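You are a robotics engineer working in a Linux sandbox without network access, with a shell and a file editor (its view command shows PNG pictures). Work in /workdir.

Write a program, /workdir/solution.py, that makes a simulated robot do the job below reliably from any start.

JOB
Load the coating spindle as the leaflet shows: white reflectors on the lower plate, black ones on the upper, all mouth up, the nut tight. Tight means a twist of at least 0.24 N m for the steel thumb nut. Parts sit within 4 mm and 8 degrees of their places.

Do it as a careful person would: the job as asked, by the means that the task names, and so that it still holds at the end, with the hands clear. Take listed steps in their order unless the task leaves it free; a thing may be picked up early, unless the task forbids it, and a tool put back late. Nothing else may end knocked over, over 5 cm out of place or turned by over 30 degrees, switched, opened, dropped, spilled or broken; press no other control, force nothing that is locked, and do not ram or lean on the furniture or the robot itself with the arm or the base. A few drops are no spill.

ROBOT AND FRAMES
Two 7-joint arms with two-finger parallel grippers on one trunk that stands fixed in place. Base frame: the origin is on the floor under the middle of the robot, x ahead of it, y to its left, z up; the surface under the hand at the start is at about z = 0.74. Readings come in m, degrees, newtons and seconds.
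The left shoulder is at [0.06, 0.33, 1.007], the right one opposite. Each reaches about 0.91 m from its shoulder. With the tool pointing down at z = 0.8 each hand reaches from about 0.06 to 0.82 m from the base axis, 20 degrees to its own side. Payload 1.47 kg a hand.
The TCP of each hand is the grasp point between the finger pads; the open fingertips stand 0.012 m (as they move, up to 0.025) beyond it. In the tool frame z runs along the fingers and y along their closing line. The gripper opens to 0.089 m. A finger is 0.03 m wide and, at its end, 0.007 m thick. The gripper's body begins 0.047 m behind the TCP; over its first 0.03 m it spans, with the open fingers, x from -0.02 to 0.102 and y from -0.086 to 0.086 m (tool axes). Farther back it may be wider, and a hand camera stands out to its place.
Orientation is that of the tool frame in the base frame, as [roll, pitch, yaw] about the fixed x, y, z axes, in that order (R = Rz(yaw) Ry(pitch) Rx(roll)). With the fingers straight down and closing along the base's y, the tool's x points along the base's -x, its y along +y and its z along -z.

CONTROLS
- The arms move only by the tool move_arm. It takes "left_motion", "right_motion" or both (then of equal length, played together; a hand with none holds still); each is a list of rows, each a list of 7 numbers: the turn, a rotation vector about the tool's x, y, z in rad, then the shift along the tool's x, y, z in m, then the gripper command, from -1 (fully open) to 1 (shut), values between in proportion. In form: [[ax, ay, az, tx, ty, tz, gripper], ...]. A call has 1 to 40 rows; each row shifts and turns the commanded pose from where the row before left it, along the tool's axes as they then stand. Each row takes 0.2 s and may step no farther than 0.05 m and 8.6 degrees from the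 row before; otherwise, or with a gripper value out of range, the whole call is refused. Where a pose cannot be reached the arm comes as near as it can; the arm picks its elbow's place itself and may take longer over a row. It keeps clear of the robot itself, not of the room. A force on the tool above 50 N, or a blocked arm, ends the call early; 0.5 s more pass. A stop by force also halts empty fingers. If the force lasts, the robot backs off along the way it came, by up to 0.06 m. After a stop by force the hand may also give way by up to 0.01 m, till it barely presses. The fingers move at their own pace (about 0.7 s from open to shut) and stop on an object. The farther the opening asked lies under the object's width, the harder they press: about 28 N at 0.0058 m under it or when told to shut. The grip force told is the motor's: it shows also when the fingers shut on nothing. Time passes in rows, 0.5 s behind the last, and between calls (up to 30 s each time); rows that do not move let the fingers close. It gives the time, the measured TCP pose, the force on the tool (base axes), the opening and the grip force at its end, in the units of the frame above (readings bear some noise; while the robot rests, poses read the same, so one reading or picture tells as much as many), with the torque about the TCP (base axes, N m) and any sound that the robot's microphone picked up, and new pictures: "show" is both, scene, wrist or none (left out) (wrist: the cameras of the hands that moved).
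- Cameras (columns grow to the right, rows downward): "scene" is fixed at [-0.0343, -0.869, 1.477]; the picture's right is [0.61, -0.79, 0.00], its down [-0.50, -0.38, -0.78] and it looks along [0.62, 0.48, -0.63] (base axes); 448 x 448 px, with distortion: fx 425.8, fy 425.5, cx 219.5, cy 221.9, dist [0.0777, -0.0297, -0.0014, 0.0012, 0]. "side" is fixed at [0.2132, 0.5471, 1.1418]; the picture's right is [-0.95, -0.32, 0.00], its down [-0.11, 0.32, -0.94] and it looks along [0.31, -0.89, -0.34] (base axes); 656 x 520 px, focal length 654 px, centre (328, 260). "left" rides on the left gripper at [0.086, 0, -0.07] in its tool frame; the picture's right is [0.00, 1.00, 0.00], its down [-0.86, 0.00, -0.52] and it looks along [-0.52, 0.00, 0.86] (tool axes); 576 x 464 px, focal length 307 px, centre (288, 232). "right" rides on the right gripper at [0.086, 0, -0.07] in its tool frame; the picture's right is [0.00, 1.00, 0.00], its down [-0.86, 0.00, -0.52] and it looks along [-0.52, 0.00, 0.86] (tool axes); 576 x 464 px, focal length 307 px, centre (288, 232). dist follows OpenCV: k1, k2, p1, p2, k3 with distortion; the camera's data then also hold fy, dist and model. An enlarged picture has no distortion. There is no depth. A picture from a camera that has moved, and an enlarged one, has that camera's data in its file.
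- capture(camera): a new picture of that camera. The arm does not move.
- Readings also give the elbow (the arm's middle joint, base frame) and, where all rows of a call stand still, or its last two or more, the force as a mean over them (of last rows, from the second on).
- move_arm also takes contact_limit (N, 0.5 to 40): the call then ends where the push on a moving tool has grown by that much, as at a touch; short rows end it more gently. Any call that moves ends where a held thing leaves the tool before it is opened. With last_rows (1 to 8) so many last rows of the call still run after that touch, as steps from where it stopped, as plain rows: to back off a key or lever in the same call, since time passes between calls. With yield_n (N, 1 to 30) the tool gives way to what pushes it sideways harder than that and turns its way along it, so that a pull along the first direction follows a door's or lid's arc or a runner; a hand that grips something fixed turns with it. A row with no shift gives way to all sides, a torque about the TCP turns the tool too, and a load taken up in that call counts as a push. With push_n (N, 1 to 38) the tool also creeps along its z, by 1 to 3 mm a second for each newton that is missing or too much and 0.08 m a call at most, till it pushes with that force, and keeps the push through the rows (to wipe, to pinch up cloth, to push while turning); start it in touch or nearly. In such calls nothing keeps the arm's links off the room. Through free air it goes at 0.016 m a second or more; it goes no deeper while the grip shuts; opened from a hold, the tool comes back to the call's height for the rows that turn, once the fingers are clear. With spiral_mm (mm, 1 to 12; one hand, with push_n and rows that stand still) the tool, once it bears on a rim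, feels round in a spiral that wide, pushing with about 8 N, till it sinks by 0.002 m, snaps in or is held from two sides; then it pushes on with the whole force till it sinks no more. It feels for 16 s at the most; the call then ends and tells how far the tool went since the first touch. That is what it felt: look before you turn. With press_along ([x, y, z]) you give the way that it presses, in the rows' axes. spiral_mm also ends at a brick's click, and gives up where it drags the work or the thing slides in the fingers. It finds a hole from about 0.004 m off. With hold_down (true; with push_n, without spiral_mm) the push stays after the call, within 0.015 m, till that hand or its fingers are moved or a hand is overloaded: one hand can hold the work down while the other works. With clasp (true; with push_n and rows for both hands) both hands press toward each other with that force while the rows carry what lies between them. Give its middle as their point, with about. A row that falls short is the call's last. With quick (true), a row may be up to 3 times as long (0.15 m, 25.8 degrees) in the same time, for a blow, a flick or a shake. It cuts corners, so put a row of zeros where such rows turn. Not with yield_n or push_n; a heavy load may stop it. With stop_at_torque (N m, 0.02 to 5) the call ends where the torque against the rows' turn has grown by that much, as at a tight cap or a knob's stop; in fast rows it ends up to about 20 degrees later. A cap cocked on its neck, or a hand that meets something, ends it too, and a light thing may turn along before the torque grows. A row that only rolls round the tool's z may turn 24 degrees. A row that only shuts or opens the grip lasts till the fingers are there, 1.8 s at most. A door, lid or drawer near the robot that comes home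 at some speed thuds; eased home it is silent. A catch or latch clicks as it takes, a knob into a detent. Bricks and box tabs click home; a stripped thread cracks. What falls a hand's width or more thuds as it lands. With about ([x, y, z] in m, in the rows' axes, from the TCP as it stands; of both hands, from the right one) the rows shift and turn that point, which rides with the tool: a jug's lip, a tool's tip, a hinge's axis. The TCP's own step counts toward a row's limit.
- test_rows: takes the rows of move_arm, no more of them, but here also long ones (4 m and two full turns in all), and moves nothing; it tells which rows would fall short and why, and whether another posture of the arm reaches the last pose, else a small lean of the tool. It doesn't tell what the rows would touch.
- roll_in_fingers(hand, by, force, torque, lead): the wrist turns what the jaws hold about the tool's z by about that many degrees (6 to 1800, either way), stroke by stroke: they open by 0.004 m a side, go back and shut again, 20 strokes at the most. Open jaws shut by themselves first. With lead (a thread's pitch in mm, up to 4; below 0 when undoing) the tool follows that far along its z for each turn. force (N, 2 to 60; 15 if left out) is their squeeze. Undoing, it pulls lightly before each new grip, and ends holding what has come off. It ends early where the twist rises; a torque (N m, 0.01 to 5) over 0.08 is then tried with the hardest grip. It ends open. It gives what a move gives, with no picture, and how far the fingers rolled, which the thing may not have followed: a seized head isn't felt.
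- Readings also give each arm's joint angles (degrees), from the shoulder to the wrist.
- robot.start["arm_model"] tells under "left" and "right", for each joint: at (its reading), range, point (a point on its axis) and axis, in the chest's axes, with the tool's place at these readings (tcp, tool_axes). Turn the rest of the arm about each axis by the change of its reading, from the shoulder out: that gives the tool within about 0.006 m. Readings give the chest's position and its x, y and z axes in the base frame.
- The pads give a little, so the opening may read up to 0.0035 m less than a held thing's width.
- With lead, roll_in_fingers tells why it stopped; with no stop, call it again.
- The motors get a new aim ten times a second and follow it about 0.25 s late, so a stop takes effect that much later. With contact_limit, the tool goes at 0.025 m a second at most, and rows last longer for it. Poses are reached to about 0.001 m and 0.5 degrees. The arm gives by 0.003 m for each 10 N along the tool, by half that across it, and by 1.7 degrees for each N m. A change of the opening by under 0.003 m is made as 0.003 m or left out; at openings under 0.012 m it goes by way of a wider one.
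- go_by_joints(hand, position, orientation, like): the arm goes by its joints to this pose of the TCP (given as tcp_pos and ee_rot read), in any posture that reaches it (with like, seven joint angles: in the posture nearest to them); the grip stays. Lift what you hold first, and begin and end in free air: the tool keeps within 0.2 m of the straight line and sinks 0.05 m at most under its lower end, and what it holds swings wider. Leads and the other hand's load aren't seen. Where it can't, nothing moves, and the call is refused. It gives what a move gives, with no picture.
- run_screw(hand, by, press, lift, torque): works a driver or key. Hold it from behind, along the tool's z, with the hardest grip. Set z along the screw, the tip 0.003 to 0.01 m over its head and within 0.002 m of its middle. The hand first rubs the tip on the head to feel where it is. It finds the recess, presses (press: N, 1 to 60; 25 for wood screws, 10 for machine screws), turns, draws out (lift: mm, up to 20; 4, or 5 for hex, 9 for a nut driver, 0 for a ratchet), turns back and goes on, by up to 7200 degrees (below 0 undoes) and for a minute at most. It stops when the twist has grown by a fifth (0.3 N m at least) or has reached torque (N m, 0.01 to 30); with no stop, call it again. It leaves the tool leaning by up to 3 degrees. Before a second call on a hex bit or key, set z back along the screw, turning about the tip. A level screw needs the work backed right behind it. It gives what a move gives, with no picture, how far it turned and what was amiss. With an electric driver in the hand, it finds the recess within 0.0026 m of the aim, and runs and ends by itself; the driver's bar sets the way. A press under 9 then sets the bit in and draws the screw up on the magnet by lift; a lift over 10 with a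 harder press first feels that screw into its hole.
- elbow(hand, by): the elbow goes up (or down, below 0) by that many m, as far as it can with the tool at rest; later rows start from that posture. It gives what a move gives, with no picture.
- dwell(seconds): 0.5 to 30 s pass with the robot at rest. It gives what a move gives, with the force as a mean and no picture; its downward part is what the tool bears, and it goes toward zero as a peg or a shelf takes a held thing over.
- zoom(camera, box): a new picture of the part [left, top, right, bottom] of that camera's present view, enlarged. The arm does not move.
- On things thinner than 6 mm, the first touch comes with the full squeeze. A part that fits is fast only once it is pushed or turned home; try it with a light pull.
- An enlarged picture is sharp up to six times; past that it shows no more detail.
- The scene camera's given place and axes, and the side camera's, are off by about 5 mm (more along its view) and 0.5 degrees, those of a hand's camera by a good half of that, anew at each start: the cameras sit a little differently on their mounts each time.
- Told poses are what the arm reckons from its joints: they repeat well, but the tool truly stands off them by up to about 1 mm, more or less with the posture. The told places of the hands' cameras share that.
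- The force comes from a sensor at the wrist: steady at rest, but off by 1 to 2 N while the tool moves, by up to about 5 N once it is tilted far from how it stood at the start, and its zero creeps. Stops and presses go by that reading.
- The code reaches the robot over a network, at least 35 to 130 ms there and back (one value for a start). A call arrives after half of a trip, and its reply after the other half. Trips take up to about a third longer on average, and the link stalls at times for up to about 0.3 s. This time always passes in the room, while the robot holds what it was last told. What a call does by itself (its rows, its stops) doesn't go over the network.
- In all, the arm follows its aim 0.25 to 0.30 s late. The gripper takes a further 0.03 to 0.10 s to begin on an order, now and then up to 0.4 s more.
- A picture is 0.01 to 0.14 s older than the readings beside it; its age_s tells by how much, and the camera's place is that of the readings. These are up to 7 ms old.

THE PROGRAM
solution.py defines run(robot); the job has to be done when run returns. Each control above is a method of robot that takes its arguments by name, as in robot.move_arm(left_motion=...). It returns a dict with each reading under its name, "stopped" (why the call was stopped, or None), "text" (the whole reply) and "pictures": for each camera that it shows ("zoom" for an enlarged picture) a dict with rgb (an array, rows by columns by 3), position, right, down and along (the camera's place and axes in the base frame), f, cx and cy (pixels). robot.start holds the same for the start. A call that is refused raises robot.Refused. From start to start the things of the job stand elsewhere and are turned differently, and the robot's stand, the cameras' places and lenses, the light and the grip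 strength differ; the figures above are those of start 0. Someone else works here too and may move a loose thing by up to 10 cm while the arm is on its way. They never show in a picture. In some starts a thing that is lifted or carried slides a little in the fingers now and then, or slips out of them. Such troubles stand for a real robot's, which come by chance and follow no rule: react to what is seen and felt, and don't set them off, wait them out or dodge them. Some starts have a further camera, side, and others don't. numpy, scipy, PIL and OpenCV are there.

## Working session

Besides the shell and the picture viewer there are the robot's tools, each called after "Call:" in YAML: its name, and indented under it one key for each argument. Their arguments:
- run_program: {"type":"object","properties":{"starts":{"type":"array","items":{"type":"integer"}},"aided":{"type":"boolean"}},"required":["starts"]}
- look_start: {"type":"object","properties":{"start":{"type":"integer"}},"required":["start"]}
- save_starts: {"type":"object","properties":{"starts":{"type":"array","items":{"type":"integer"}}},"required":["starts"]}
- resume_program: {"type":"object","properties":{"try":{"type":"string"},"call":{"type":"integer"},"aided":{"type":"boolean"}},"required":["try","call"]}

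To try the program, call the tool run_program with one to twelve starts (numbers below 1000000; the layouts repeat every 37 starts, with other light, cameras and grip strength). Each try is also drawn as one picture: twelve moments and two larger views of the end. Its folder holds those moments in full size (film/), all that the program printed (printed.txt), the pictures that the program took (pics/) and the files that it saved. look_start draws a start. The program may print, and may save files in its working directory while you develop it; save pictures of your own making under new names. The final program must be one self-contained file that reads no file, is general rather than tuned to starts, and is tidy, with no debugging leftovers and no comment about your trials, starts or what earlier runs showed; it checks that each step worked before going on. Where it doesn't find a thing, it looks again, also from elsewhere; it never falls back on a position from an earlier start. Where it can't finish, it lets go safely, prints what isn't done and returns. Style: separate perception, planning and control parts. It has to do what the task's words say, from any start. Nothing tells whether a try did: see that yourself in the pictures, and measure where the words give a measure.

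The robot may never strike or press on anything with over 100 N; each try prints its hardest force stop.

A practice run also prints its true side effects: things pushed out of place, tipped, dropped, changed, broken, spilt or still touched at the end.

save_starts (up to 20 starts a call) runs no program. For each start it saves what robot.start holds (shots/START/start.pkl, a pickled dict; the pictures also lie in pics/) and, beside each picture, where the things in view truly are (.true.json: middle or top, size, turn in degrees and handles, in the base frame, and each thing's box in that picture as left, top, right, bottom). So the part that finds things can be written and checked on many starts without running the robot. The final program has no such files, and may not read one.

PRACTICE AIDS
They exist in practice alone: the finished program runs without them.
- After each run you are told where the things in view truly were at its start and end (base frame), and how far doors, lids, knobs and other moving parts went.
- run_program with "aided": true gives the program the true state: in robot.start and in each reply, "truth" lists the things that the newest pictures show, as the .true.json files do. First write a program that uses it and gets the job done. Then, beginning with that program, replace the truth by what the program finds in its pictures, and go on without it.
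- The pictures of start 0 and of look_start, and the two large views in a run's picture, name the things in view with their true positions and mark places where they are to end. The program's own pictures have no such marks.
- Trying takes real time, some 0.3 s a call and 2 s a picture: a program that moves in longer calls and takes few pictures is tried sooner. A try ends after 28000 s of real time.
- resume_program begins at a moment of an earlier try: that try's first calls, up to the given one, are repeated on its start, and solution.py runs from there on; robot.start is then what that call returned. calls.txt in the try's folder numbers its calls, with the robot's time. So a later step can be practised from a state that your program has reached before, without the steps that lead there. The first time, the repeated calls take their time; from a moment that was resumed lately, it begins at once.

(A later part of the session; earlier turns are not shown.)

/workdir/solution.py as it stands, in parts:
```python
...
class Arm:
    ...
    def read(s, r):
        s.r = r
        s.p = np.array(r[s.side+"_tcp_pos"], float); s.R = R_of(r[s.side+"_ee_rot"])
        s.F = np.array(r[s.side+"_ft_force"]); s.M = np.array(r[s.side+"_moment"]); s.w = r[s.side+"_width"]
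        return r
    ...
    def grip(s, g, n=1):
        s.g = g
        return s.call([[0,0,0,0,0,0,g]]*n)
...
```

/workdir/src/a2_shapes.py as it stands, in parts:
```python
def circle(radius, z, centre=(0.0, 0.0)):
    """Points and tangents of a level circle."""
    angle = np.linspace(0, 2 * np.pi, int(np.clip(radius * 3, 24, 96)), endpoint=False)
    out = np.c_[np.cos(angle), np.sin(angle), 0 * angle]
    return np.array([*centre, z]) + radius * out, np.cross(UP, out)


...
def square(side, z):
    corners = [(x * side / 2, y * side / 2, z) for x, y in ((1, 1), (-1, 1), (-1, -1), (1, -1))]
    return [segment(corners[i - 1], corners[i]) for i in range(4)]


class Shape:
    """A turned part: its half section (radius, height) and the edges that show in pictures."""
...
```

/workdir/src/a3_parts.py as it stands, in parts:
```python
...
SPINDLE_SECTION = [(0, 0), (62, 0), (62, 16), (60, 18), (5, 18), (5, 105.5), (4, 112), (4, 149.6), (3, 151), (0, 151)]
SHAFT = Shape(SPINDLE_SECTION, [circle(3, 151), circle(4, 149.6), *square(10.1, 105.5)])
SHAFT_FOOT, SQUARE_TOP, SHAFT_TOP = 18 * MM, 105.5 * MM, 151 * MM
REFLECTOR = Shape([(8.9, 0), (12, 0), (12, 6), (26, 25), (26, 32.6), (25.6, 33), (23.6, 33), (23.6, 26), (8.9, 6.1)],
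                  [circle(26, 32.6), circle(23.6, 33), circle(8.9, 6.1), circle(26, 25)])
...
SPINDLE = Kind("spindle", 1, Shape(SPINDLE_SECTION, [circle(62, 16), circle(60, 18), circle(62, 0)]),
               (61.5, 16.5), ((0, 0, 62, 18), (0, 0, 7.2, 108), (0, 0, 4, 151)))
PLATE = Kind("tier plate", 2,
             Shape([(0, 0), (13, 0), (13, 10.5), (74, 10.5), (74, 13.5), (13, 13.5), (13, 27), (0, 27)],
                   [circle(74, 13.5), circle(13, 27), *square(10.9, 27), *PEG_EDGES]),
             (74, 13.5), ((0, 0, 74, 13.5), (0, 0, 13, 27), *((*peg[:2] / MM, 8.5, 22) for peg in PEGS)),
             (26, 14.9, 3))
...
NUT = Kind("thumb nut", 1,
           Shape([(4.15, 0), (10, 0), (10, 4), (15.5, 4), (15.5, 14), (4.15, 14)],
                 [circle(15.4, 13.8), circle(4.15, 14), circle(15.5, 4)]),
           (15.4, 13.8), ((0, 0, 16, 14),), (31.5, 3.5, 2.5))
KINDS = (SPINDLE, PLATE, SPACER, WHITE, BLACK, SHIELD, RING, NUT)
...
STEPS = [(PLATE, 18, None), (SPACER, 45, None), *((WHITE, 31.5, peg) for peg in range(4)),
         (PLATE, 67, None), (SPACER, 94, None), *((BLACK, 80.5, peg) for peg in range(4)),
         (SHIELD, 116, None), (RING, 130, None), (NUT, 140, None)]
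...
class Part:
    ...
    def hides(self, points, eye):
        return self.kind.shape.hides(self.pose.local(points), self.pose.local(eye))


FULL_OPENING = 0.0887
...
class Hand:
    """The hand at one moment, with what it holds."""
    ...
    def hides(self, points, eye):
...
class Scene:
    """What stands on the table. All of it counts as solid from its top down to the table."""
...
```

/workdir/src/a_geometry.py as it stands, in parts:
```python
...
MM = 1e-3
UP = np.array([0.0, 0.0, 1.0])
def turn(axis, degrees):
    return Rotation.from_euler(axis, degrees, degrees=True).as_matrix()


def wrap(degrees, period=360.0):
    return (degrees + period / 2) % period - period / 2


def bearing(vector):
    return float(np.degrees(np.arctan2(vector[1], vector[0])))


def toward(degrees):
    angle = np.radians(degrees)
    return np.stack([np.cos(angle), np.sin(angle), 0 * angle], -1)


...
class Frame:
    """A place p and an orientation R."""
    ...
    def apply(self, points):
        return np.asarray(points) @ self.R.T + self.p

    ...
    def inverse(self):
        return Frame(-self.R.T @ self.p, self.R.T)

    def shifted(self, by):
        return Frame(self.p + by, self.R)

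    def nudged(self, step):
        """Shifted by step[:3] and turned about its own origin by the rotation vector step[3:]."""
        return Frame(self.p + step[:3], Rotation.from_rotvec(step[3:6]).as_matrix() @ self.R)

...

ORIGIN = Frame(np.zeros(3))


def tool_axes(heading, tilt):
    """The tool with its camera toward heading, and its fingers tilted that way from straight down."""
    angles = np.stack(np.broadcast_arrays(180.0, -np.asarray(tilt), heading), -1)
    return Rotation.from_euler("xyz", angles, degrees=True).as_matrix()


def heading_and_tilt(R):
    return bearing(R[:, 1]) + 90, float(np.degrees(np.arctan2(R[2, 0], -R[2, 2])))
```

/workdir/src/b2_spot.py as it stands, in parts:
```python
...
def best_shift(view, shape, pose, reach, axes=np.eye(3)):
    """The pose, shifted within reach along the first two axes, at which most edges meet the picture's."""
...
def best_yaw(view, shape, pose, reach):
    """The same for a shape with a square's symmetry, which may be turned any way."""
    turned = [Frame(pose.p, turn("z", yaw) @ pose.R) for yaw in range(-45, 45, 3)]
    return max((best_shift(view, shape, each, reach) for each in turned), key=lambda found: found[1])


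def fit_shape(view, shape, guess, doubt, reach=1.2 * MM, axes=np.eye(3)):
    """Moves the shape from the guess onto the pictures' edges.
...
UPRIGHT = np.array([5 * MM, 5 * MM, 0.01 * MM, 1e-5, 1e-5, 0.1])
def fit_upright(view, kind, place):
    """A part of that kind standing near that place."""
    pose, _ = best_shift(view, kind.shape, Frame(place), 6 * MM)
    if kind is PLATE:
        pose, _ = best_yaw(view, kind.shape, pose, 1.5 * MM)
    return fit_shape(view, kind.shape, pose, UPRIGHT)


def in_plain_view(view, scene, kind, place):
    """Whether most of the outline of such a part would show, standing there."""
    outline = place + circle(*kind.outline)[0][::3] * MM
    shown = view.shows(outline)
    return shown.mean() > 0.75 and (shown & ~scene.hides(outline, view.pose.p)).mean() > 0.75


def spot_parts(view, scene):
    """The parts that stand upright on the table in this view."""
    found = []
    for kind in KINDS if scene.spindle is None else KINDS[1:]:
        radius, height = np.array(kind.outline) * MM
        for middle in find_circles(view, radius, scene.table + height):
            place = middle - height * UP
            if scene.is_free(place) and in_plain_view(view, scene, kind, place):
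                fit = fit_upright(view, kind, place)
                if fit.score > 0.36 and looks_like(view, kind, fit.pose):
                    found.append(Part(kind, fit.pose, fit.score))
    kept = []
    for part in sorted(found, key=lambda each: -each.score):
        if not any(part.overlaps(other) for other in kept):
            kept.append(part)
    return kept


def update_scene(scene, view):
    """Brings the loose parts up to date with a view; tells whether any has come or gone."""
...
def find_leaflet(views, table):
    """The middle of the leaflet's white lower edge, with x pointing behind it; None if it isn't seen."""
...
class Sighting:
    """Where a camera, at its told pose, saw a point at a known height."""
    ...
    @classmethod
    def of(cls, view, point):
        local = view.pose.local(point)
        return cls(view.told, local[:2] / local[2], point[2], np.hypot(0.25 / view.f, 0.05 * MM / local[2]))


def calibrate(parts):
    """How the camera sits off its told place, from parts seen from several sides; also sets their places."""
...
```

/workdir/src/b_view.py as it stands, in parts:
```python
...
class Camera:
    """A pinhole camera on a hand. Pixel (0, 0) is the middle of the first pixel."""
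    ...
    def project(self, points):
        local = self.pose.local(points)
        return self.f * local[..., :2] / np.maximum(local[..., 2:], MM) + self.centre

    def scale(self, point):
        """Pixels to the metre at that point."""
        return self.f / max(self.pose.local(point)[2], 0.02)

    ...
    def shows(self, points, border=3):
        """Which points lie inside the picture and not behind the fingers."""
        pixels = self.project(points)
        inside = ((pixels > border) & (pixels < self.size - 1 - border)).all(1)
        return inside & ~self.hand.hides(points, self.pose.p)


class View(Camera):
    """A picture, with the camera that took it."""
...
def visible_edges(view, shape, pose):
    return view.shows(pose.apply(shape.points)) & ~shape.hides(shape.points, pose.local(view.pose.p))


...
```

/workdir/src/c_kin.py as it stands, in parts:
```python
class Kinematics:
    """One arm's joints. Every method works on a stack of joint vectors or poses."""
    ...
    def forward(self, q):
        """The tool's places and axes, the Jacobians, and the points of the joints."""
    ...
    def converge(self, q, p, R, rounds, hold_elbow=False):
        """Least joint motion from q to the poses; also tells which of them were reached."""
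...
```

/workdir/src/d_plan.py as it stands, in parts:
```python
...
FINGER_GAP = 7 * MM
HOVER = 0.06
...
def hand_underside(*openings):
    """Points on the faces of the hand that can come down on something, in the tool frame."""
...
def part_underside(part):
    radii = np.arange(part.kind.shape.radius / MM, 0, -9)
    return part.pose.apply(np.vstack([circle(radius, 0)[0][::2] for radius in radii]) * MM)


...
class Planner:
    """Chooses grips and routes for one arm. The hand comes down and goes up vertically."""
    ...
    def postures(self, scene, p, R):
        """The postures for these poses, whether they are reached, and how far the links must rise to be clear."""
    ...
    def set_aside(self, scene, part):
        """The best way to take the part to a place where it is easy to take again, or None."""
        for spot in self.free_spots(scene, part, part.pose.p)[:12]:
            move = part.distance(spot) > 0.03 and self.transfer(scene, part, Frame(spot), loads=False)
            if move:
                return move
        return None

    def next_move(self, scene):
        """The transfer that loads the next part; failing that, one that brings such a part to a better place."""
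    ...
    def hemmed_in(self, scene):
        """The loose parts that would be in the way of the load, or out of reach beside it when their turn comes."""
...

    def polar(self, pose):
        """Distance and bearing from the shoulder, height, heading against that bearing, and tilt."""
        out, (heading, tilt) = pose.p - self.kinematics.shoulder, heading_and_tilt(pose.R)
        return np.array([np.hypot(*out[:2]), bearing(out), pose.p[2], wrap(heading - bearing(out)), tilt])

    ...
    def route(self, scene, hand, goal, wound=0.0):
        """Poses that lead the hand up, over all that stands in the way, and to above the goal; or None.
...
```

```bash
cd /workdir
cat > build.sh <<'E'
#!/bin/bash
cd /workdir
F="src/a_geometry.py src/a2_shapes.py src/a3_parts.py src/b_view.py src/b2_spot.py src/c_kin.py src/d_plan.py src/e_arm.py src/f_job.py"
if [ "$1" = final ]; then cat $F | grep -v '#DBG' > solution.py; else cat $F src/z_debug.py $1 > solution.py; fi
python3 -m py_compile solution.py && wc -l solution.py
E
chmod +x build.sh
cat > src/z_debug.py <<'E'


import pickle as _pickle, time as _time
np.set_printoptions(precision=2, suppress=True, linewidth=200)
_LOG = open("log.txt", "w"); _NOW = [0.0, 0]
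def dbg(*a):
    print(f"{_NOW[0]:6.1f} #{_NOW[1]}", *[f"{x:.2f}" if isinstance(x, (float, np.floating)) else x for x in a], file=_LOG, flush=True)
_N = [0]
def dbg_view(view, tag, overlays=()):
    _N[0] += 1
    im = view.rgb[..., ::-1].copy()
    for shape, pose, colour in overlays:
        pts = pose.apply(shape.points[visible_edges(view, shape, pose)])
        for u in view.project(pts): cv2.circle(im, tuple((u * 16).round().astype(int).tolist()), 14, colour, -1, cv2.LINE_AA, 4)
    cv2.imwrite(f"v{_N[0]:03d}_{tag.replace(' ', '_')}.jpg", im)
    _pickle.dump(dict(png=cv2.imencode(".png", view.rgb)[1], told=(view.told.p, view.told.R), pose=(view.pose.p, view.pose.R), f=view.f, centre=view.centre,
                      hand=(view.hand.pose.p, view.hand.pose.R, view.hand.opening), over=[(o[1].p, o[1].R) for o in overlays]), open(f"v{_N[0]:03d}.pkl", "wb"))
    dbg("   view", _N[0], tag)
def rel(a, b):
    return np.r_[(a.p - b.p) * 1000, np.degrees(Rotation.from_matrix(a.R @ b.R.T).as_rotvec())]
E
cat > src/e_arm.py <<'E'


# ========================================================================================= control

class Trouble(Exception):
    """A step didn't go as planned; the job looks again and goes on from what it finds."""


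class Lost(Trouble):
    """The held part has left the fingers."""


class Arm:
    """One arm with its gripper and its camera."""

    def __init__(self, robot, side):
        self.robot, self.side = robot, side
        self.kinematics = Kinematics(robot.start, side)
        self.planner = Planner(self.kinematics)
        self.mount_error = np.zeros(6)
        self.order = -1.0
        self.kind = self.in_hand = None
        self.note(robot.start)
        self.lens = View(robot.start["pictures"][side], self.hand(), self.mount_error)
        self.mount = self.pose.inverse() @ self.lens.told

    def note(self, reply):
        def reading(name):
            return np.array(reply[f"{self.side}_{name}"], float)

        self.pose = Frame(reading("tcp_pos"), Rotation.from_euler("xyz", reading("ee_rot"), degrees=True).as_matrix())
        self.opening, self.force = float(reading("width")), reading("ft_force")
        self.joints = np.radians(reading("joint angles"))
        self.reply = reply
        _NOW[:] = reply["t"], _NOW[1] + 1 #DBG
        extra = [l for l in reply.get("text", "").split("\n") if l and not l.startswith(("left_", "right_", "t:", "chest", "right joints", "left joints"))] #DBG
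        if extra and reply is not self.robot.start: dbg("   TEXT", extra) #DBG
        return reply

    def hand(self, pose=None):
        pose = pose or self.pose
        return Hand(pose, self.opening, Part(self.kind, pose @ self.in_hand) if self.kind else None)

    def camera(self, pose=None):
        """The camera as it stands with the tool at that pose."""
        place = (pose or self.pose) @ self.mount @ ORIGIN.nudged(self.mount_error)
        return Camera(place, self.lens.f, self.lens.centre, self.lens.size, self.hand(pose))

    def look(self):
        return View(self.robot.capture(camera=self.side)["pictures"][self.side], self.hand(), self.mount_error)

    def zoom(self, point, radius):
        """An enlarged picture of what lies within the radius of that point."""
        camera = self.camera()
        share = max(2 * radius * camera.scale(point) / camera.size[1], 1 / 6)
        if share > 0.8:
            return self.look()
        half = np.ceil(share * camera.size / 2)
        middle = np.clip(camera.project(point).round(), half, camera.size - half)
        box = np.r_[middle - half, middle + half].astype(int).tolist()
        return View(self.robot.zoom(camera=self.side, box=box)["pictures"]["zoom"], self.hand(), self.mount_error)

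    def rows(self, poses, step):
        """Rows that lead through the poses, no longer than the step and no fewer than it needs."""
        fine, at = [], self.pose
        for pose in poses:
            change = np.r_[pose.p - at.p, Rotation.from_matrix(pose.R @ at.R.T).as_rotvec()]
            count = int(4 * max(np.linalg.norm(change[:3]) / step, np.linalg.norm(change[3:]) / np.radians(8))) + 1
            fine += [at.nudged(change * (i + 1) / count) for i in range(count)]
            at = pose
        rows, at = [], self.pose
        for pose, after in zip(fine, fine[1:] + [None]):
            if after is None or np.linalg.norm(after.p - at.p) > step or angle_between(after, at) > 8:
                turning = Rotation.from_matrix(at.R.T @ pose.R).as_rotvec()
                rows.append([*turning.tolist(), *at.local(pose.p).tolist(), self.order])
                at = pose
        return rows

    def play(self, rows, **options):
        """Runs the rows; tells why they were stopped, if they were."""
        for first in range(0, len(rows), 40):
            reply = self.note(self.robot.move_arm(**{f"{self.side}_motion": rows[first:first + 40]}, **options))
            self.check_hold()
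            if reply["stopped"]:
                return reply["stopped"]
        return None

    def check_hold(self):
        if self.kind and not self.holds(self.kind):
            kind, self.kind = self.kind, None
            raise Lost(f"the {kind.name} has left the fingers")

    def holds(self, kind):
        return -4.5 * MM < self.opening - kind.grip[0] * MM < 2 * MM

    def move(self, *poses, step=0.04):
        stopped = self.play(self.rows(poses, step))
        if stopped:
            raise Trouble(f"the arm was stopped: {stopped}")

    def settle(self, goal):
        """Moves to the pose and works off what it falls short by."""
        self.move(goal, step=0.02)
        for _ in range(4):
            dbg("   settle", rel(self.pose, goal)) #DBG
            if np.linalg.norm(self.pose.p - goal.p) < 0.3 * MM and angle_between(self.pose, goal) < 0.25:
                return
            self.move(goal)
        if np.linalg.norm(self.pose.p - goal.p) > 2 * MM:
            raise Trouble("the arm falls short of its aim")

    def feel(self, goal, limit):
        """Moves slowly to the pose; tells whether it met something that pushed back with the limit."""
        return bool(self.play(self.rows([goal], 0.005), contact_limit=limit))

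    def straighten(self, tolerance):
        """Brings the elbow back up, with the tool in place: long moves let it drift toward the table."""
        level = self.joints * [1, 1, 0, 1, 1, 1, 1]
        level[0] += self.joints[2] * np.cos(self.joints[1])
        q, reached = self.kinematics.converge(level[None], self.pose.p[None], self.pose.R[None], 25, hold_elbow=True)
        elbows = self.kinematics.forward(np.array([self.joints, q[0]]))[3][:, 3]
        if reached[0] and np.linalg.norm(elbows[0] - elbows[1]) > tolerance:
            before = self.joints #DBG
            self.go_by_joints(self.pose, q[0])
            dbg("   straighten", np.degrees(before).round(), np.degrees(self.joints).round()) #DBG

    def go_by_joints(self, pose, posture):
        angles = Rotation.from_matrix(pose.R).as_euler("xyz", degrees=True)
        try:
            self.note(self.robot.go_by_joints(hand=self.side, position=pose.p.tolist(), orientation=angles.tolist(),
                                              like=np.degrees(posture).tolist()))
        except self.robot.Refused as refusal:
            dbg("   REFUSED", refusal) #DBG
            return
        self.check_hold()

    def travel(self, scene, goal):
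        """Goes up, over all that stands in the way, and down to the goal."""
        wound = -self.kinematics.sense * np.degrees(self.joints[6])
        poses = self.planner.route(scene, self.hand(), goal, wound)
        if poses is None:
            raise Trouble("no free way was found")
        dbg("   travel", len(poses), "top", max(p.p[2] for p in poses) * 1000, "to", goal.p * 1000, np.array(heading_and_tilt(goal.R))) #DBG
        if poses[0].p[2] > self.pose.p[2] + 5 * MM:
            self.move(Frame(poses[0].p, self.pose.R), step=0.025)
        for leg in np.array_split(np.arange(len(poses)), len(poses) // 30 + 1):
            self.move(*(poses[i] for i in leg))
            self.straighten(0.03 if leg[-1] == len(poses) - 1 else 0.07)
        self.move(Frame(np.r_[goal.p[:2], max(goal.p[2], poses[-1].p[2])], goal.R), goal, step=0.025)

    def open_to(self, opening):
        self.kind, self.order = None, float(np.clip(1 - 2 * opening / FULL_OPENING, -1, 1))
        self.play([[0.0] * 6 + [self.order]])

    def grasp(self, part):
        """Shuts the fingers on the part, and checks that they have it."""
        self.open_to(part.kind.grip[0] * MM - 7 * MM)
        dbg("   grasp", part.kind.name, "w", self.opening * 1000, self.reply[f"{self.side}_grip_force"], self.force) #DBG
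        if not self.holds(part.kind):
            raise Trouble(f"the fingers missed the {part.kind.name}")
        self.kind, self.in_hand = part.kind, self.pose.inverse() @ part.pose
E
python3 - <<'E'
s=open('/workdir/src/a_geometry.py').read()
s=s.replace('''ORIGIN = Frame(np.zeros(3))

''','''ORIGIN = Frame(np.zeros(3))


def angle_between(a, b):
    return float(np.degrees(np.arccos(np.clip((np.trace(a.R @ b.R.T) - 1) / 2, -1, 1))))

''')
open('/workdir/src/a_geometry.py','w').write(s)
s=open('/workdir/src/a3_parts.py').read()
s=s.replace('''SHAFT = Shape(SPINDLE_SECTION, [circle(3, 151), circle(4, 149.6), *square(10.1, 105.5)])
''','''TIP = Shape(SPINDLE_SECTION, [circle(3, 151), circle(4, 149.6)])
SHAFT = Shape(SPINDLE_SECTION, [circle(3, 151), circle(4, 149.6), *square(10.1, 105.5)])
PEG = Shape([(0, 0), (8.5, 0), (8.5, 7.3), (7.3, 8.5), (0, 8.5)], [circle(7.3, 8.5), circle(8.5, 7.3), circle(8.5, 0.1)])
''')
open('/workdir/src/a3_parts.py','w').write(s)
E
cat > src/f_job.py <<'E'


TABLE_HEIGHT = 0.74
SURVEY = [(0.47, -0.62, -130), (0.72, -0.62, -25), (0.74, -0.33, 0), (0.70, -0.04, 25), (0.47, -0.04, 110),
          (0.50, -0.33, 80)]


class Job:
    def __init__(self, robot):
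        self.robot = robot
        self.arm, self.idle_arm = Arm(robot, "right"), Arm(robot, "left")
        self.scene = Scene(TABLE_HEIGHT)

    def overhead(self, x, y, heading, height=0.35, tilt=30):
        """The tool's pose that puts the camera that high over a place of the table."""
        R = tool_axes(heading, tilt)
        return Frame(np.array([x, y, self.scene.table + height]) - R @ self.arm.mount.p, R)

    def survey(self):
        arm, scene, idle = self.arm, self.scene, self.idle_arm
        idle.move(idle.pose.shifted(0.05 * UP), Frame(np.array([0.35, 0.5, 1.15]), idle.pose.R))
        views = []
        for stand in SURVEY:
            arm.travel(scene, self.overhead(*stand))
            views.append(arm.look())
            dbg_view(views[-1], "survey") #DBG
        scene.leaflet = find_leaflet(views, scene.table)
        spindles = [part for view in views for part in spot_parts(view, scene, [SPINDLE])]
        scene.spindle = max(spindles, key=lambda part: part.score)
        for view in views:
            update_scene(scene, view)
        arm.mount_error = calibrate(scene.loose)
        dbg("survey", [sum(p.kind is k for p in scene.loose) for k in KINDS], "leaflet", scene.leaflet.p * 1000, "mount", arm.mount_error[:3] * 1000, np.degrees(arm.mount_error[3:])) #DBG

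    def measure_spindle(self):
        """Sights the shaft from all sides: this gives its place and its turn, and the camera's true mount."""
        arm, scene = self.arm, self.scene
        spindle, yaws = scene.spindle, []
        radial = bearing(spindle.pose.p - arm.kinematics.shoulder)
        for swing, tilt in ((100, 0), (10, 0), (-80, 0), (-20, 35)):
            tip = spindle.pose.p + SHAFT_TOP * UP
            arm.travel(scene, Frame(tip + 0.045 * UP - 0.02 * toward(radial + swing), tool_axes(radial + swing, tilt)))
            view = arm.zoom(tip - 0.02 * UP, 0.03)
            fit = fit_shaft(view, spindle.pose)
            dbg_view(view, "shaft", [(SHAFT, fit.pose, (0, 0, 255))]) #DBG
            dbg("shaft", rel(fit.pose, spindle.pose), fit.score, "yaw", fit.pose.yaw) #DBG
            spindle.sightings.append(Sighting.of(view, fit.pose.p + SHAFT_TOP * UP, spindle.pose.p[2] + SHAFT_TOP))
            yaws.append(fit.pose.yaw)
            view = arm.look()
            dbg_view(view, "round") #DBG
            update_scene(scene, view)
            arm.mount_error = calibrate([spindle] + scene.loose)
            dbg("   mount", arm.mount_error[:3] * 1000, np.degrees(arm.mount_error[3:]), "spindle", spindle.pose.p * 1000) #DBG
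        spindle.pose = Frame(spindle.pose.p, turn("z", yaws[0] + np.median(wrap(np.array(yaws) - yaws[0], 90))))

    def pick(self, move):
        arm, scene, part = self.arm, self.scene, move.part
        dbg("PICK", part.kind.name, part.pose.p * 1000, "tilt", move.tilt, move.pick_heading, move.place_heading, "loads", move.loads) #DBG
        arm.open_to(part.kind.grip[0] * MM + 2 * FINGER_GAP)
        arm.travel(scene, move.pick().shifted(HOVER * UP))
        view = arm.look()
        fit = fit_upright(view, part.kind, part.pose.p)
        dbg_view(view, "pick " + part.kind.name, [(part.kind.shape, fit.pose, (0, 0, 255))]) #DBG
        dbg("   seen", rel(fit.pose, part.pose), fit.score) #DBG
        if fit.score < 0.33:
            raise Trouble(f"the {part.kind.name} isn't where it was")
        part.pose = fit.pose
        arm.settle(move.pick().shifted((part.kind.shape.height - part.kind.grip[1] * MM + 4 * MM) * UP))
        touched = arm.feel(move.pick(), 6)
        dbg("   down", touched, rel(arm.pose, move.pick()), arm.force) #DBG
        arm.settle(move.pick())
        arm.grasp(part)
        scene.loose.remove(part)

    def measure_hold(self):
        """Measures how the part sits in the fingers."""
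        arm = self.arm
        held = arm.hand().held
        shape = held.kind.shape
        view = arm.zoom(held.pose.apply(0.7 * shape.height * UP), 1.25 * shape.radius + 2 * MM)
        fit = fit_held(view, held)
        dbg_view(view, "held " + held.kind.name, [(shape, fit.pose, (0, 0, 255))]) #DBG
        dbg("   held", rel(arm.pose.inverse() @ fit.pose, arm.in_hand), "world", rel(fit.pose, held.pose), fit.score, fit.seen) #DBG
        arm.in_hand = arm.pose.inverse() @ fit.pose

    def holding_pose(self, seat, heading_like):
        """The tool's pose that puts the held part upright on the seat, turned as little as may be."""
        arm = self.arm
        part = heading_like @ arm.in_hand
        yaw = part.yaw - (wrap(part.yaw - seat.yaw, 90) if arm.kind is PLATE else 0)
        return Frame(seat.p, turn("z", yaw)) @ arm.in_hand.inverse()

    def load(self, move):
        arm, scene, kind, seat = self.arm, self.scene, move.part.kind, move.to
        on_peg = kind.shape is REFLECTOR
        mark, target = (PEG, seat) if on_peg else (TIP, scene.spindle.pose)
        depth = target.p[2] + mark.height - seat.p[2]
        entry = self.holding_pose(seat, move.place()).shifted(depth * UP)
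        stand = arm.planner.sighting_pose(scene, arm.camera, entry, mark, target)
        dbg("   stand", rel(stand, entry)[:3] if stand else None) #DBG
        arm.travel(scene, stand or entry.shifted(0.02 * UP))
        self.measure_hold()
        if stand:
            view = arm.zoom(target.p + mark.height * UP, 0.014)
            fit = fit_mark(view, mark, target)
            dbg_view(view, "mark", [(mark, fit.pose, (0, 0, 255))]) #DBG
            dbg("   mark", rel(fit.pose, target), fit.score, fit.seen) #DBG
            seat = seat.shifted((fit.pose.p - target.p) * [1, 1, 0])
        goal = self.holding_pose(seat, arm.pose)
        over = goal.shifted((depth + 3 * MM) * UP)
        arm.move(Frame(np.r_[over.p[:2], arm.pose.p[2]], over.R), step=0.02)
        arm.settle(over)
        rest = arm.force
        for _ in range(6):
            touched = arm.feel(goal.shifted(-2 * MM * UP), 6)
            dbg("   lower", touched, rel(arm.pose, goal), "F", arm.force - rest, arm.reply["right_moment"]) #DBG
            if arm.pose.p[2] < goal.p[2] + 1.5 * MM or kind is NUT:
                break
        else:
            raise Trouble(f"the {kind.name} doesn't go down to its seat")
        if kind is NUT:
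            return self.tighten()
        self.let_go(kind)
        scene.loaded.append(Part(kind, Frame(seat.p, (goal @ arm.in_hand).R)))
        arm.move(arm.pose.shifted(HOVER * UP), step=0.025)
        view = arm.look()
        part = scene.loaded[-1]
        fit = fit_upright(view, kind, part.pose.p)
        dbg_view(view, "seated " + kind.name, [(kind.shape, fit.pose, (0, 0, 255))]) #DBG
        dbg("   seated", rel(fit.pose, part.pose), fit.score) #DBG
        if kind is PLATE:
            part.pose = fit.pose

    def let_go(self, kind):
        self.arm.open_to(kind.grip[0] * MM + 2 * FINGER_GAP)

    def put_down(self, move):
        arm, kind = self.arm, move.part.kind
        goal = self.holding_pose(move.to, move.place())
        arm.travel(self.scene, goal.shifted(0.012 * UP))
        touched = arm.feel(goal.shifted(-4 * MM * UP), 4)
        dbg("   put down", touched, rel(arm.pose, goal), arm.force) #DBG
        self.scene.loose.append(Part(kind, Frame(move.to.p, (goal @ arm.in_hand).R)))
        self.let_go(kind)

    def tighten(self):
        raise Trouble("the nut isn't tight")

    def run(self):
        self.survey()
        self.measure_spindle()
        scene, planner = self.scene, self.arm.planner
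        for part in planner.hemmed_in(scene):
            move = planner.set_aside(scene, part)
            self.pick(move)
            self.put_down(move)
        while len(scene.loaded) < len(STEPS):
            move = planner.next_move(scene)
            self.pick(move)
            (self.load if move.loads else self.put_down)(move)


def run(robot):
    try:
        Job(robot).run()
    except Trouble as trouble:
        print("Not done:", trouble)
E
python3 - <<'E'
s=open('/workdir/src/b2_spot.py').read()
s=s.replace('''def spot_parts(view, scene):''','''def spot_parts(view, scene, kinds=KINDS[1:]):''').replace("for kind in KINDS if scene.spindle is None else KINDS[1:]:","for kind in kinds:")
s=s.replace('''    def of(cls, view, point):
        local = view.pose.local(point)
        return cls(view.told, local[:2] / local[2], point[2], np.hypot(0.25 / view.f, 0.05 * MM / local[2]))''','''    def of(cls, view, point, height=None):
        local = view.pose.local(point)
        return cls(view.told, local[:2] / local[2], height or point[2], np.hypot(0.25 / view.f, 0.08 * MM / local[2]))''')
s=s.replace('''def in_plain_view(''','''def fit_shaft(view, guess):
    """The spindle's pose, from the tip of its shaft and the top of its square."""
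    pose, _ = best_shift(view, SHAFT, guess, 5 * MM)
    pose, _ = best_yaw(view, SHAFT, pose, 0.6 * MM)
    return fit_shape(view, SHAFT, pose, np.array([2 * MM, 2 * MM, 1.5 * MM, 1e-5, 1e-5, 0.1]), 0.7 * MM)


def fit_mark(view, shape, guess):
    """A peg or the shaft's tip, whose place is roughly known."""
    pose, _ = best_shift(view, shape, guess, (4 if shape is PEG else 1.5) * MM)
    return fit_shape(view, shape, pose, UPRIGHT, 0.6 * MM)


def fit_held(view, held):
    """The pose of the part in the fingers: it may have slid along the pads, or turned between them."""
    view.hand = replace(view.hand, held=None)
    shape, axes = held.kind.shape, view.hand.pose.R
    pose, _ = best_shift(view, shape, held.pose, 2.5 * MM)
    doubt = np.array([2 * MM, 2 * MM, 2 * MM, 0.02, 0.05, 0.02])
    return fit_shape(view, shape, pose, doubt, 1.0 * MM, axes)


def in_plain_view(''')
open('/workdir/src/b2_spot.py','w').write(s)
s=open('/workdir/src/d_plan.py').read()
s=s.replace('''    def polar(self, pose):''','''    def sighting_pose(self, scene, camera_at, entry, mark, target):
        """A pose a little behind and above the entry from which the mark shows past the held part, or None."""
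        back = -toward(heading_and_tilt(entry.R)[0])
        steps = sorted(((out, up) for out in np.arange(0, 0.1, 0.01) for up in (0.015, 0.03, 0.045, 0.06)),
                       key=lambda step: np.hypot(*step))
        rim = target.apply(circle(mark.points[:, 0].max() / MM + 3, mark.height / MM)[0] * MM)
        for out, up in steps:
            camera = camera_at(entry.shifted(out * back + up * UP))
            hand = camera.hand
            if camera.shows(rim).all() and not scene.hides(rim, camera.pose.p).any():
                points = np.vstack([hand.pose.apply(hand_underside(round(hand.opening, 3))), part_underside(hand.held)])
                way = np.linspace(points, points - out * back, 6)
                _, reached, lift = self.postures(scene, hand.pose.p[None], hand.pose.R[None])
                if reached[0] and lift[0] < 0 and scene.lift(way, 3 * MM).max() < 0:
                    return hand.pose
        return None

    def polar(self, pose):''')
open('/workdir/src/d_plan.py','w').write(s)
E
./build.sh
```

```text
1311 solution.py
```

Call:
run_program:
  starts: [0]

```text
start 0: the program crashed; ended at 422 s after 385 calls; force stops 1, the hardest at 50 N; side effects: none; picture: runs/011_start0/film.png
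truly, at the start (base frame, m): tier plate middle [0.728, -0.228, 0.753], turned -96.0 degrees; brass spacer middle [0.53, -0.454, 0.751], turned -132.0 degrees; white raw reflector middle [0.406, -0.455, 0.756], turned -72.0 degrees; white raw reflector middle [0.685, -0.071, 0.756], turned -52.0 degrees; white raw reflector middle [0.802, -0.47, 0.756], turned -178.0 degrees; white raw reflector middle [0.493, -0.115, 0.756], turned 1.0 degrees; tier plate middle [0.742, -0.607, 0.753], turned -82.0 degrees; brass spacer middle [0.516, -0.388, 0.751], turned 15.0 degrees; black raw reflector middle [0.643, -0.751, 0.756], turned -48.0 degrees; black raw reflector middle [0.46, -0.634, 0.756], turned 171.0 degrees; black raw reflector middle [0.532, -0.291, 0.756], turned -148.0 degrees; black raw reflector middle [0.59, -0.551, 0.756], turned 105.0 degrees; shield disc middle [0.61, 0.069, 0.747], turned -148.0 degrees; lot ring middle [0.384, -0.145, 0.745], turned 75.0 degrees; steel thumb nut middle [0.577, -0.116, 0.747], turned 24.0 degrees; coating spindle middle [0.66, -0.39, 0.815], turned -90.0 degrees
truly, at the end (base frame, m): tier plate middle [0.66, -0.39, 0.769], turned -180.0 degrees; brass spacer middle [0.66, -0.389, 0.794], turned -42.0 degrees; white raw reflector middle [0.699, -0.35, 0.785], turned -40.0 degrees; white raw reflector middle [0.7, -0.43, 0.785], turned -96.0 degrees; white raw reflector middle [0.62, -0.351, 0.785], turned -162.0 degrees; white raw reflector middle [0.621, -0.43, 0.785], turned -12.0 degrees; tier plate middle [0.66, -0.39, 0.818], turned -92.0 degrees; brass spacer middle [0.66, -0.39, 0.843], turned -32.0 degrees; black raw reflector middle [0.62, -0.428, 0.834], turned -17.0 degrees; black raw reflector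 middle [0.622, -0.349, 0.834], turned -159.0 degrees; black raw reflector middle [0.532, -0.291, 0.756], turned -148.0 degrees; black raw reflector middle [0.702, -0.351, 0.834], turned 134.0 degrees; shield disc middle [0.61, 0.069, 0.747], turned -148.0 degrees; lot ring middle [0.384, -0.145, 0.745], turned 75.0 degrees; steel thumb nut middle [0.577, -0.116, 0.747], turned 24.0 degrees; coating spindle middle [0.66, -0.39, 0.815], turned -90.0 degrees
Traceback (most recent call last):
  File "solution.py", line 1289, in run
    Job(robot).run()
    ~~~~~~~~~~~~~~^^
  File "solution.py", line 1283, in run
    self.pick(move)
    ~~~~~~~~~^^^^^^
  File "solution.py", line 1181, in pick
    arm, scene, part = self.arm, self.scene, move.part
                                             ^^^^^^^^^
AttributeError: 'NoneType' object has no attribute 'part'
```

```bash
cd /workdir && grep -v "view\|settle" runs/011_start0/log.txt | cut -c1-220 | head -130
```

```text
   3.4 #3    travel 24 top 1080.90 to [ 495.05 -589.95  986.41] [230.  30.]
   7.5 #5    straighten [-58.  19.  47.  97. -40.  87. 128.] [-18.  14.  -1.  99. -28.  80. 120.]
   8.3 #6    travel 26 top 986.41 to [ 684.49 -603.58  986.41] [-25.  30.]
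  12.9 #8    travel 25 top 986.41 to [ 700.88 -330.13  986.41] [-0. 30.]
  16.5 #10    straighten [-26.  15.  27. 108. -13.  29.   9.] [ -0.  14.   0. 108.   1.  28.  -1.]
  17.3 #11    travel 26 top 986.41 to [664.6  -56.65 986.41] [25. 30.]
  20.6 #13    travel 21 top 987.70 to [483.5  -76.72 986.41] [110.  30.]
  24.4 #15    travel 37 top 986.41 to [ 493.33 -368.55  986.41] [80. 30.]
  28.5 #18 survey [0, 2, 2, 4, 4, 1, 1, 1] leaflet [ 846. -396.  740.] mount [-2.62 -3.04  1.11] [-0.08 -0.02 -0.34]
  28.5 #18    travel 16 top 986.50 to [ 664.69 -412.46  936.  ] [94.08  0.  ]
  44.1 #20 shaft [-3.62  4.54  0.16  0.   -0.    0.8 ] 0.63 yaw 0.09
  44.1 #20    mount [-2.17 -3.17  1.31] [-0.13 -0.03 -0.29] spindle [ 660.48 -388.06  740.  ]
  44.1 #20    travel 25 top 936.00 to [ 640.53 -389.48  936.  ] [4.08 0.  ]
  49.5 #22 shaft [ 1.3  -0.23 -0.46  0.   -0.    1.1 ] 0.60 yaw 0.39
  49.5 #22    mount [-1.84 -2.34  1.44] [-0.   -0.08 -0.29] spindle [ 660.79 -388.6   740.  ]
  49.5 #22    travel 24 top 936.00 to [ 659.37 -368.65  936.  ] [-85.92   0.  ]
  55.2 #24 shaft [ 0.35 -0.4  -0.35  0.   -0.    0.66] 0.64 yaw -0.05
  55.2 #24    mount [-1.53 -1.87  1.25] [ 0.08 -0.13 -0.3 ] spindle [ 660.97 -388.82  740.  ]
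  55.2 #24    travel 17 top 936.00 to [ 642.99 -380.08  936.  ] [-25.92  35.  ]
  60.4 #26 shaft [-0.18 -0.07  0.38  0.   -0.    0.96] 0.54 yaw 0.25
  60.4 #26    mount [-1.52 -1.85  1.34] [ 0.08 -0.14 -0.3 ] spindle [ 660.92 -388.77  740.  ]
  60.4 #26 PICK tier plate [ 729.06 -226.26  740.  ] tilt 35.00 45.00 -38.92 loads True
  64.2 #27    travel 16 top 937.36 to [ 724.64 -230.68  843.86] [45. 35.]
  68.4 #29    straighten [-28.  40.  38. 104.   6.  18. -53.] [  6.  34.  -1. 100.  52.  28. -83.]
  69.2 #30    seen [-0.36 -0.32  0.    0.   -0.   -0.37] 0.63
  75.2 #36    down False [-0.57 -0.19 -0.96  0.24  0.1  -0.13] [ 0.1 -0.2  0.4]
  81.7 #42    grasp tier plate w 25.50 27.40 [ 0.4 -0.2  0.3]
  81.7 #42    stand [-15.64  12.47  60.  ]
  81.7 #42    travel 19 top 994.60 to [ 640.26 -372.05  994.6 ] [-38.56  35.  ]
  88.9 #45    straighten [ 76.  19. -80. 119.  -6.  30.  44.] [  2.   4.  -1. 117. -38.  36.  66.]
  89.7 #46    held [-0.14 -0.38 -0.21  0.19 -0.04 -0.32] world [0.05 0.44 0.08 0.01 0.05 0.37] 0.54 291
  89.7 #46    mark [ 1.51 -0.3   0.    0.    0.   -0.  ] 0.08 48
 101.8 #53    TEXT ["stopped in row 28 (right hand): the force on the tool changed by as much as was asked; the commanded pose now lies on the row's line, as far along as the tool got"]
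 101.8 #53    lower True [-1.14  0.12 -2.21  0.07  0.   -0.14] F [-0.5  0.5  0.8] [0.06, 0.0, 0.0]
 104.0 #55    seated [-1.57  0.35 -0.    0.    0.   89.9 ] 0.45
 104.0 #55 PICK brass spacer [ 530.72 -453.22  740.  ] tilt 35.00 -60.00 30.00 loads True
 105.1 #56    travel 11 top 937.68 to [ 526.87 -446.54  833.01] [-60.  35.]
 109.3 #59    seen [ 0.27 -0.2  -0.    0.    0.   -0.06] 0.54
 115.2 #65    down False [-0.04 -0.16 -0.71 -0.09 -0.24  0.22] [ 0.1 -0.6  0. ]
 120.9 #71    grasp brass spacer w 23.20 27.30 [ 0.  -0.4 -0.1]
 120.9 #71    stand [-17.32 -10.    15.  ]
 120.9 #71    travel 27 top 942.57 to [ 636.52 -403.43  939.5 ] [30.  34.7]
 126.7 #74    TEXT ['stops so far: 1, the hardest at 50 N', 'stopped (right hand): the force on the tool passed its limit at 50 N (the readings are from after the stop); the commanded pose is now the measured one']
 126.7 #74    straighten [-82.  26.  74. 123.  -3.  23. -44.] [-72.  24.  64. 125.  10.  19. -56.]
 127.7 #75    TEXT ['stops so far: 1, the hardest at 50 N']
 127.7 #75    held [ 0.11  0.61 -0.25 -0.14  0.03 -0.1 ] world [ 0.26 -0.56  0.27 -0.13 -0.11  0.  ] 0.76 86
 127.7 #75    mark [-0.01 -0.73  0.    0.   -0.   -0.  ] 0.63 48
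 128.7 #76    TEXT ['stops so far: 1, the hardest at 50 N']
 129.5 #77    TEXT ['stops so far: 1, the hardest at 50 N']
 130.3 #78    TEXT ['stops so far: 1, the hardest at 50 N']
 131.1 #79    TEXT ['stops so far: 1, the hardest at 50 N']
 131.9 #80    TEXT ['stops so far: 1, the hardest at 50 N']
 132.7 #81    TEXT ['stops so far: 1, the hardest at 50 N']
 137.9 #82    TEXT ['stops so far: 1, the hardest at 50 N']
 137.9 #82    lower False [-0.64  0.49 -1.84  0.08  0.01  0.16] F [0.  1.1 2.8] [0.1, 0.08, 0.01]
 138.9 #83    TEXT ['stops so far: 1, the hardest at 50 N']
 140.1 #84    TEXT ['stops so far: 1, the hardest at 50 N']
 140.1 #84    seated [ -0.22   0.47  -0.    -0.     0.   -85.36] 0.44
 140.1 #84 PICK white reflector [ 406.54 -455.27  740.  ] tilt 0.00 -15.00 15.00 loads True
 141.9 #85    TEXT ['stops so far: 1, the hardest at 50 N']
 141.9 #85    travel 20 top 888.45 to [ 406.54 -455.27  834.27] [-15.  -0.]
 142.7 #86    TEXT ['stops so far: 1, the hardest at 50 N']
 144.9 #87    TEXT ['stops so far: 1, the hardest at 50 N']
 145.7 #88    TEXT ['stops so far: 1, the hardest at 50 N']
 145.7 #88    seen [ 0.2   0.62  0.    0.    0.   -1.66] 0.70
 146.8 #89    TEXT ['stops so far: 1, the hardest at 50 N']
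 147.6 #90    TEXT ['stops so far: 1, the hardest at 50 N']
 148.4 #91    TEXT ['stops so far: 1, the hardest at 50 N']
 149.2 #92    TEXT ['stops so far: 1, the hardest at 50 N']
 150.0 #93    TEXT ['stops so far: 1, the hardest at 50 N']
 151.7 #94    TEXT ['stops so far: 1, the hardest at 50 N']
 151.7 #94    down False [-0.65  0.05 -0.07 -0.22 -0.04 -0.  ] [-0.2  0.   0.2]
 152.5 #95    TEXT ['stops so far: 1, the hardest at 50 N']
 153.3 #96    TEXT ['stops so far: 1, the hardest at 50 N']
 154.1 #97    TEXT ['stops so far: 1, the hardest at 50 N']
 154.9 #98    TEXT ['stops so far: 1, the hardest at 50 N']
 155.7 #99    TEXT ['stops so far: 1, the hardest at 50 N']
 157.3 #100    TEXT ['stops so far: 1, the hardest at 50 N']
 157.3 #100    grasp white reflector w 51.50 27.40 [-0.1 -0.2  0.3]
 157.3 #100    stand [ 0.  0. 30.]
 157.3 #100    travel 24 top 943.09 to [ 700.86 -349.05  844.  ] [15.   0.2]
 158.4 #101    TEXT ['stops so far: 1, the hardest at 50 N']
 161.4 #102    TEXT ['stops so far: 1, the hardest at 50 N']
 163.0 #103    TEXT ['stops so far: 1, the hardest at 50 N']
 163.0 #103    straighten [-30.  48.  42.  79. -34.  66.   1.] [ -2.  40.   0.  80.  -0.  59. -16.]
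 163.8 #104    TEXT ['stops so far: 1, the hardest at 50 N']
 163.8 #104    held [ 0.5   0.07  0.09 -0.02  0.13  0.  ] world [ 0.5   0.06 -0.09  0.02 -0.13 -0.  ] 0.53 129
 163.8 #104    mark [ 1.45 -0.26 -0.    0.   -0.   -0.05] 0.54 62
 164.8 #105    TEXT ['stops so far: 1, the hardest at 50 N']
 166.6 #106    TEXT ['stops so far: 1, the hardest at 50 N']
 167.6 #107    TEXT ['stops so far: 1, the hardest at 50 N']
 169.2 #108    TEXT ['stops so far: 1, the hardest at 50 N']
 170.0 #109    TEXT ['stops so far: 1, the hardest at 50 N']
 170.8 #110    TEXT ['stops so far: 1, the hardest at 50 N']
 172.0 #111    TEXT ['stops so far: 1, the hardest at 50 N']
 172.0 #111    lower False [-0.09 -0.74 -2.19  0.48  0.09  0.  ] F [-0.1 -0.2  0. ] [0.05, 0.01, -0.01]
 173.0 #112    TEXT ['stops so far: 1, the hardest at 50 N']
 174.2 #113    TEXT ['stops so far: 1, the hardest at 50 N']
 174.2 #113    seated [  0.74   0.22  -0.    -0.    -0.   -28.11] 0.50
 174.2 #113 PICK white reflector [ 803.57 -469.24  740.  ] tilt 15.00 -15.00 0.00 loads True
 175.4 #114    TEXT ['stops so far: 1, the hardest at 50 N']
 175.4 #114    travel 11 top 863.00 to [ 800.5  -468.42  837.4 ] [-15.  15.]
 177.2 #115    TEXT ['stops so far: 1, the hardest at 50 N']
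 178.0 #116    TEXT ['stops so far: 1, the hardest at 50 N']
 178.0 #116    seen [-0.91  0.47  0.    0.    0.    0.25] 0.66
 179.1 #117    TEXT ['stops so far: 1, the hardest at 50 N']
 179.9 #118    TEXT ['stops so far: 1, the hardest at 50 N']
 180.7 #119    TEXT ['stops so far: 1, the hardest at 50 N']
 181.5 #120    TEXT ['stops so far: 1, the hardest at 50 N']
 182.3 #121    TEXT ['stops so far: 1, the hardest at 50 N']
 184.1 #122    TEXT ['stops so far: 1, the hardest at 50 N']
 184.1 #122    down False [-0.18 -0.56 -0.6   0.09 -0.03 -0.17] [ 0.1 -0.2  0. ]
 184.9 #123    TEXT ['stops so far: 1, the hardest at 50 N']
 185.7 #124    TEXT ['stops so far: 1, the hardest at 50 N']
 186.5 #125    TEXT ['stops so far: 1, the hardest at 50 N']
 187.3 #126    TEXT ['stops so far: 1, the hardest at 50 N']
 188.1 #127    TEXT ['stops so far: 1, the hardest at 50 N']
 189.9 #128    TEXT ['stops so far: 1, the hardest at 50 N']
 189.9 #128    grasp white reflector w 50.50 21.80 [ 0.1 -0.1  0.1]
 189.9 #128    stand [-30.   0.  15.]
 189.9 #128    travel 20 top 946.63 to [ 587.65 -348.    832.5 ] [-0.  14.9]
 190.9 #129    TEXT ['stops so far: 1, the hardest at 50 N']
 193.8 #130    TEXT ['stops so far: 1, the hardest at 50 N']
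 194.6 #131    TEXT ['stops so far: 1, the hardest at 50 N']
 194.6 #131    held [-0.32 -0.92  0.08 -0.12 -0.4  -0.03] world [-0.29  0.92 -0.17 -0.12  0.4   0.  ] 0.59 154
 194.6 #131    mark [ 1.97  0.43 -0.   -0.   -0.   -4.16] 0.51 60
 196.0 #132    TEXT ['stops so far: 1, the hardest at 50 N']
 196.8 #133    TEXT ['stops so far: 1, the hardest at 50 N']
 197.6 #134    TEXT ['stops so far: 1, the hardest at 50 N']
 198.4 #135    TEXT ['stops so far: 1, the hardest at 50 N']
```

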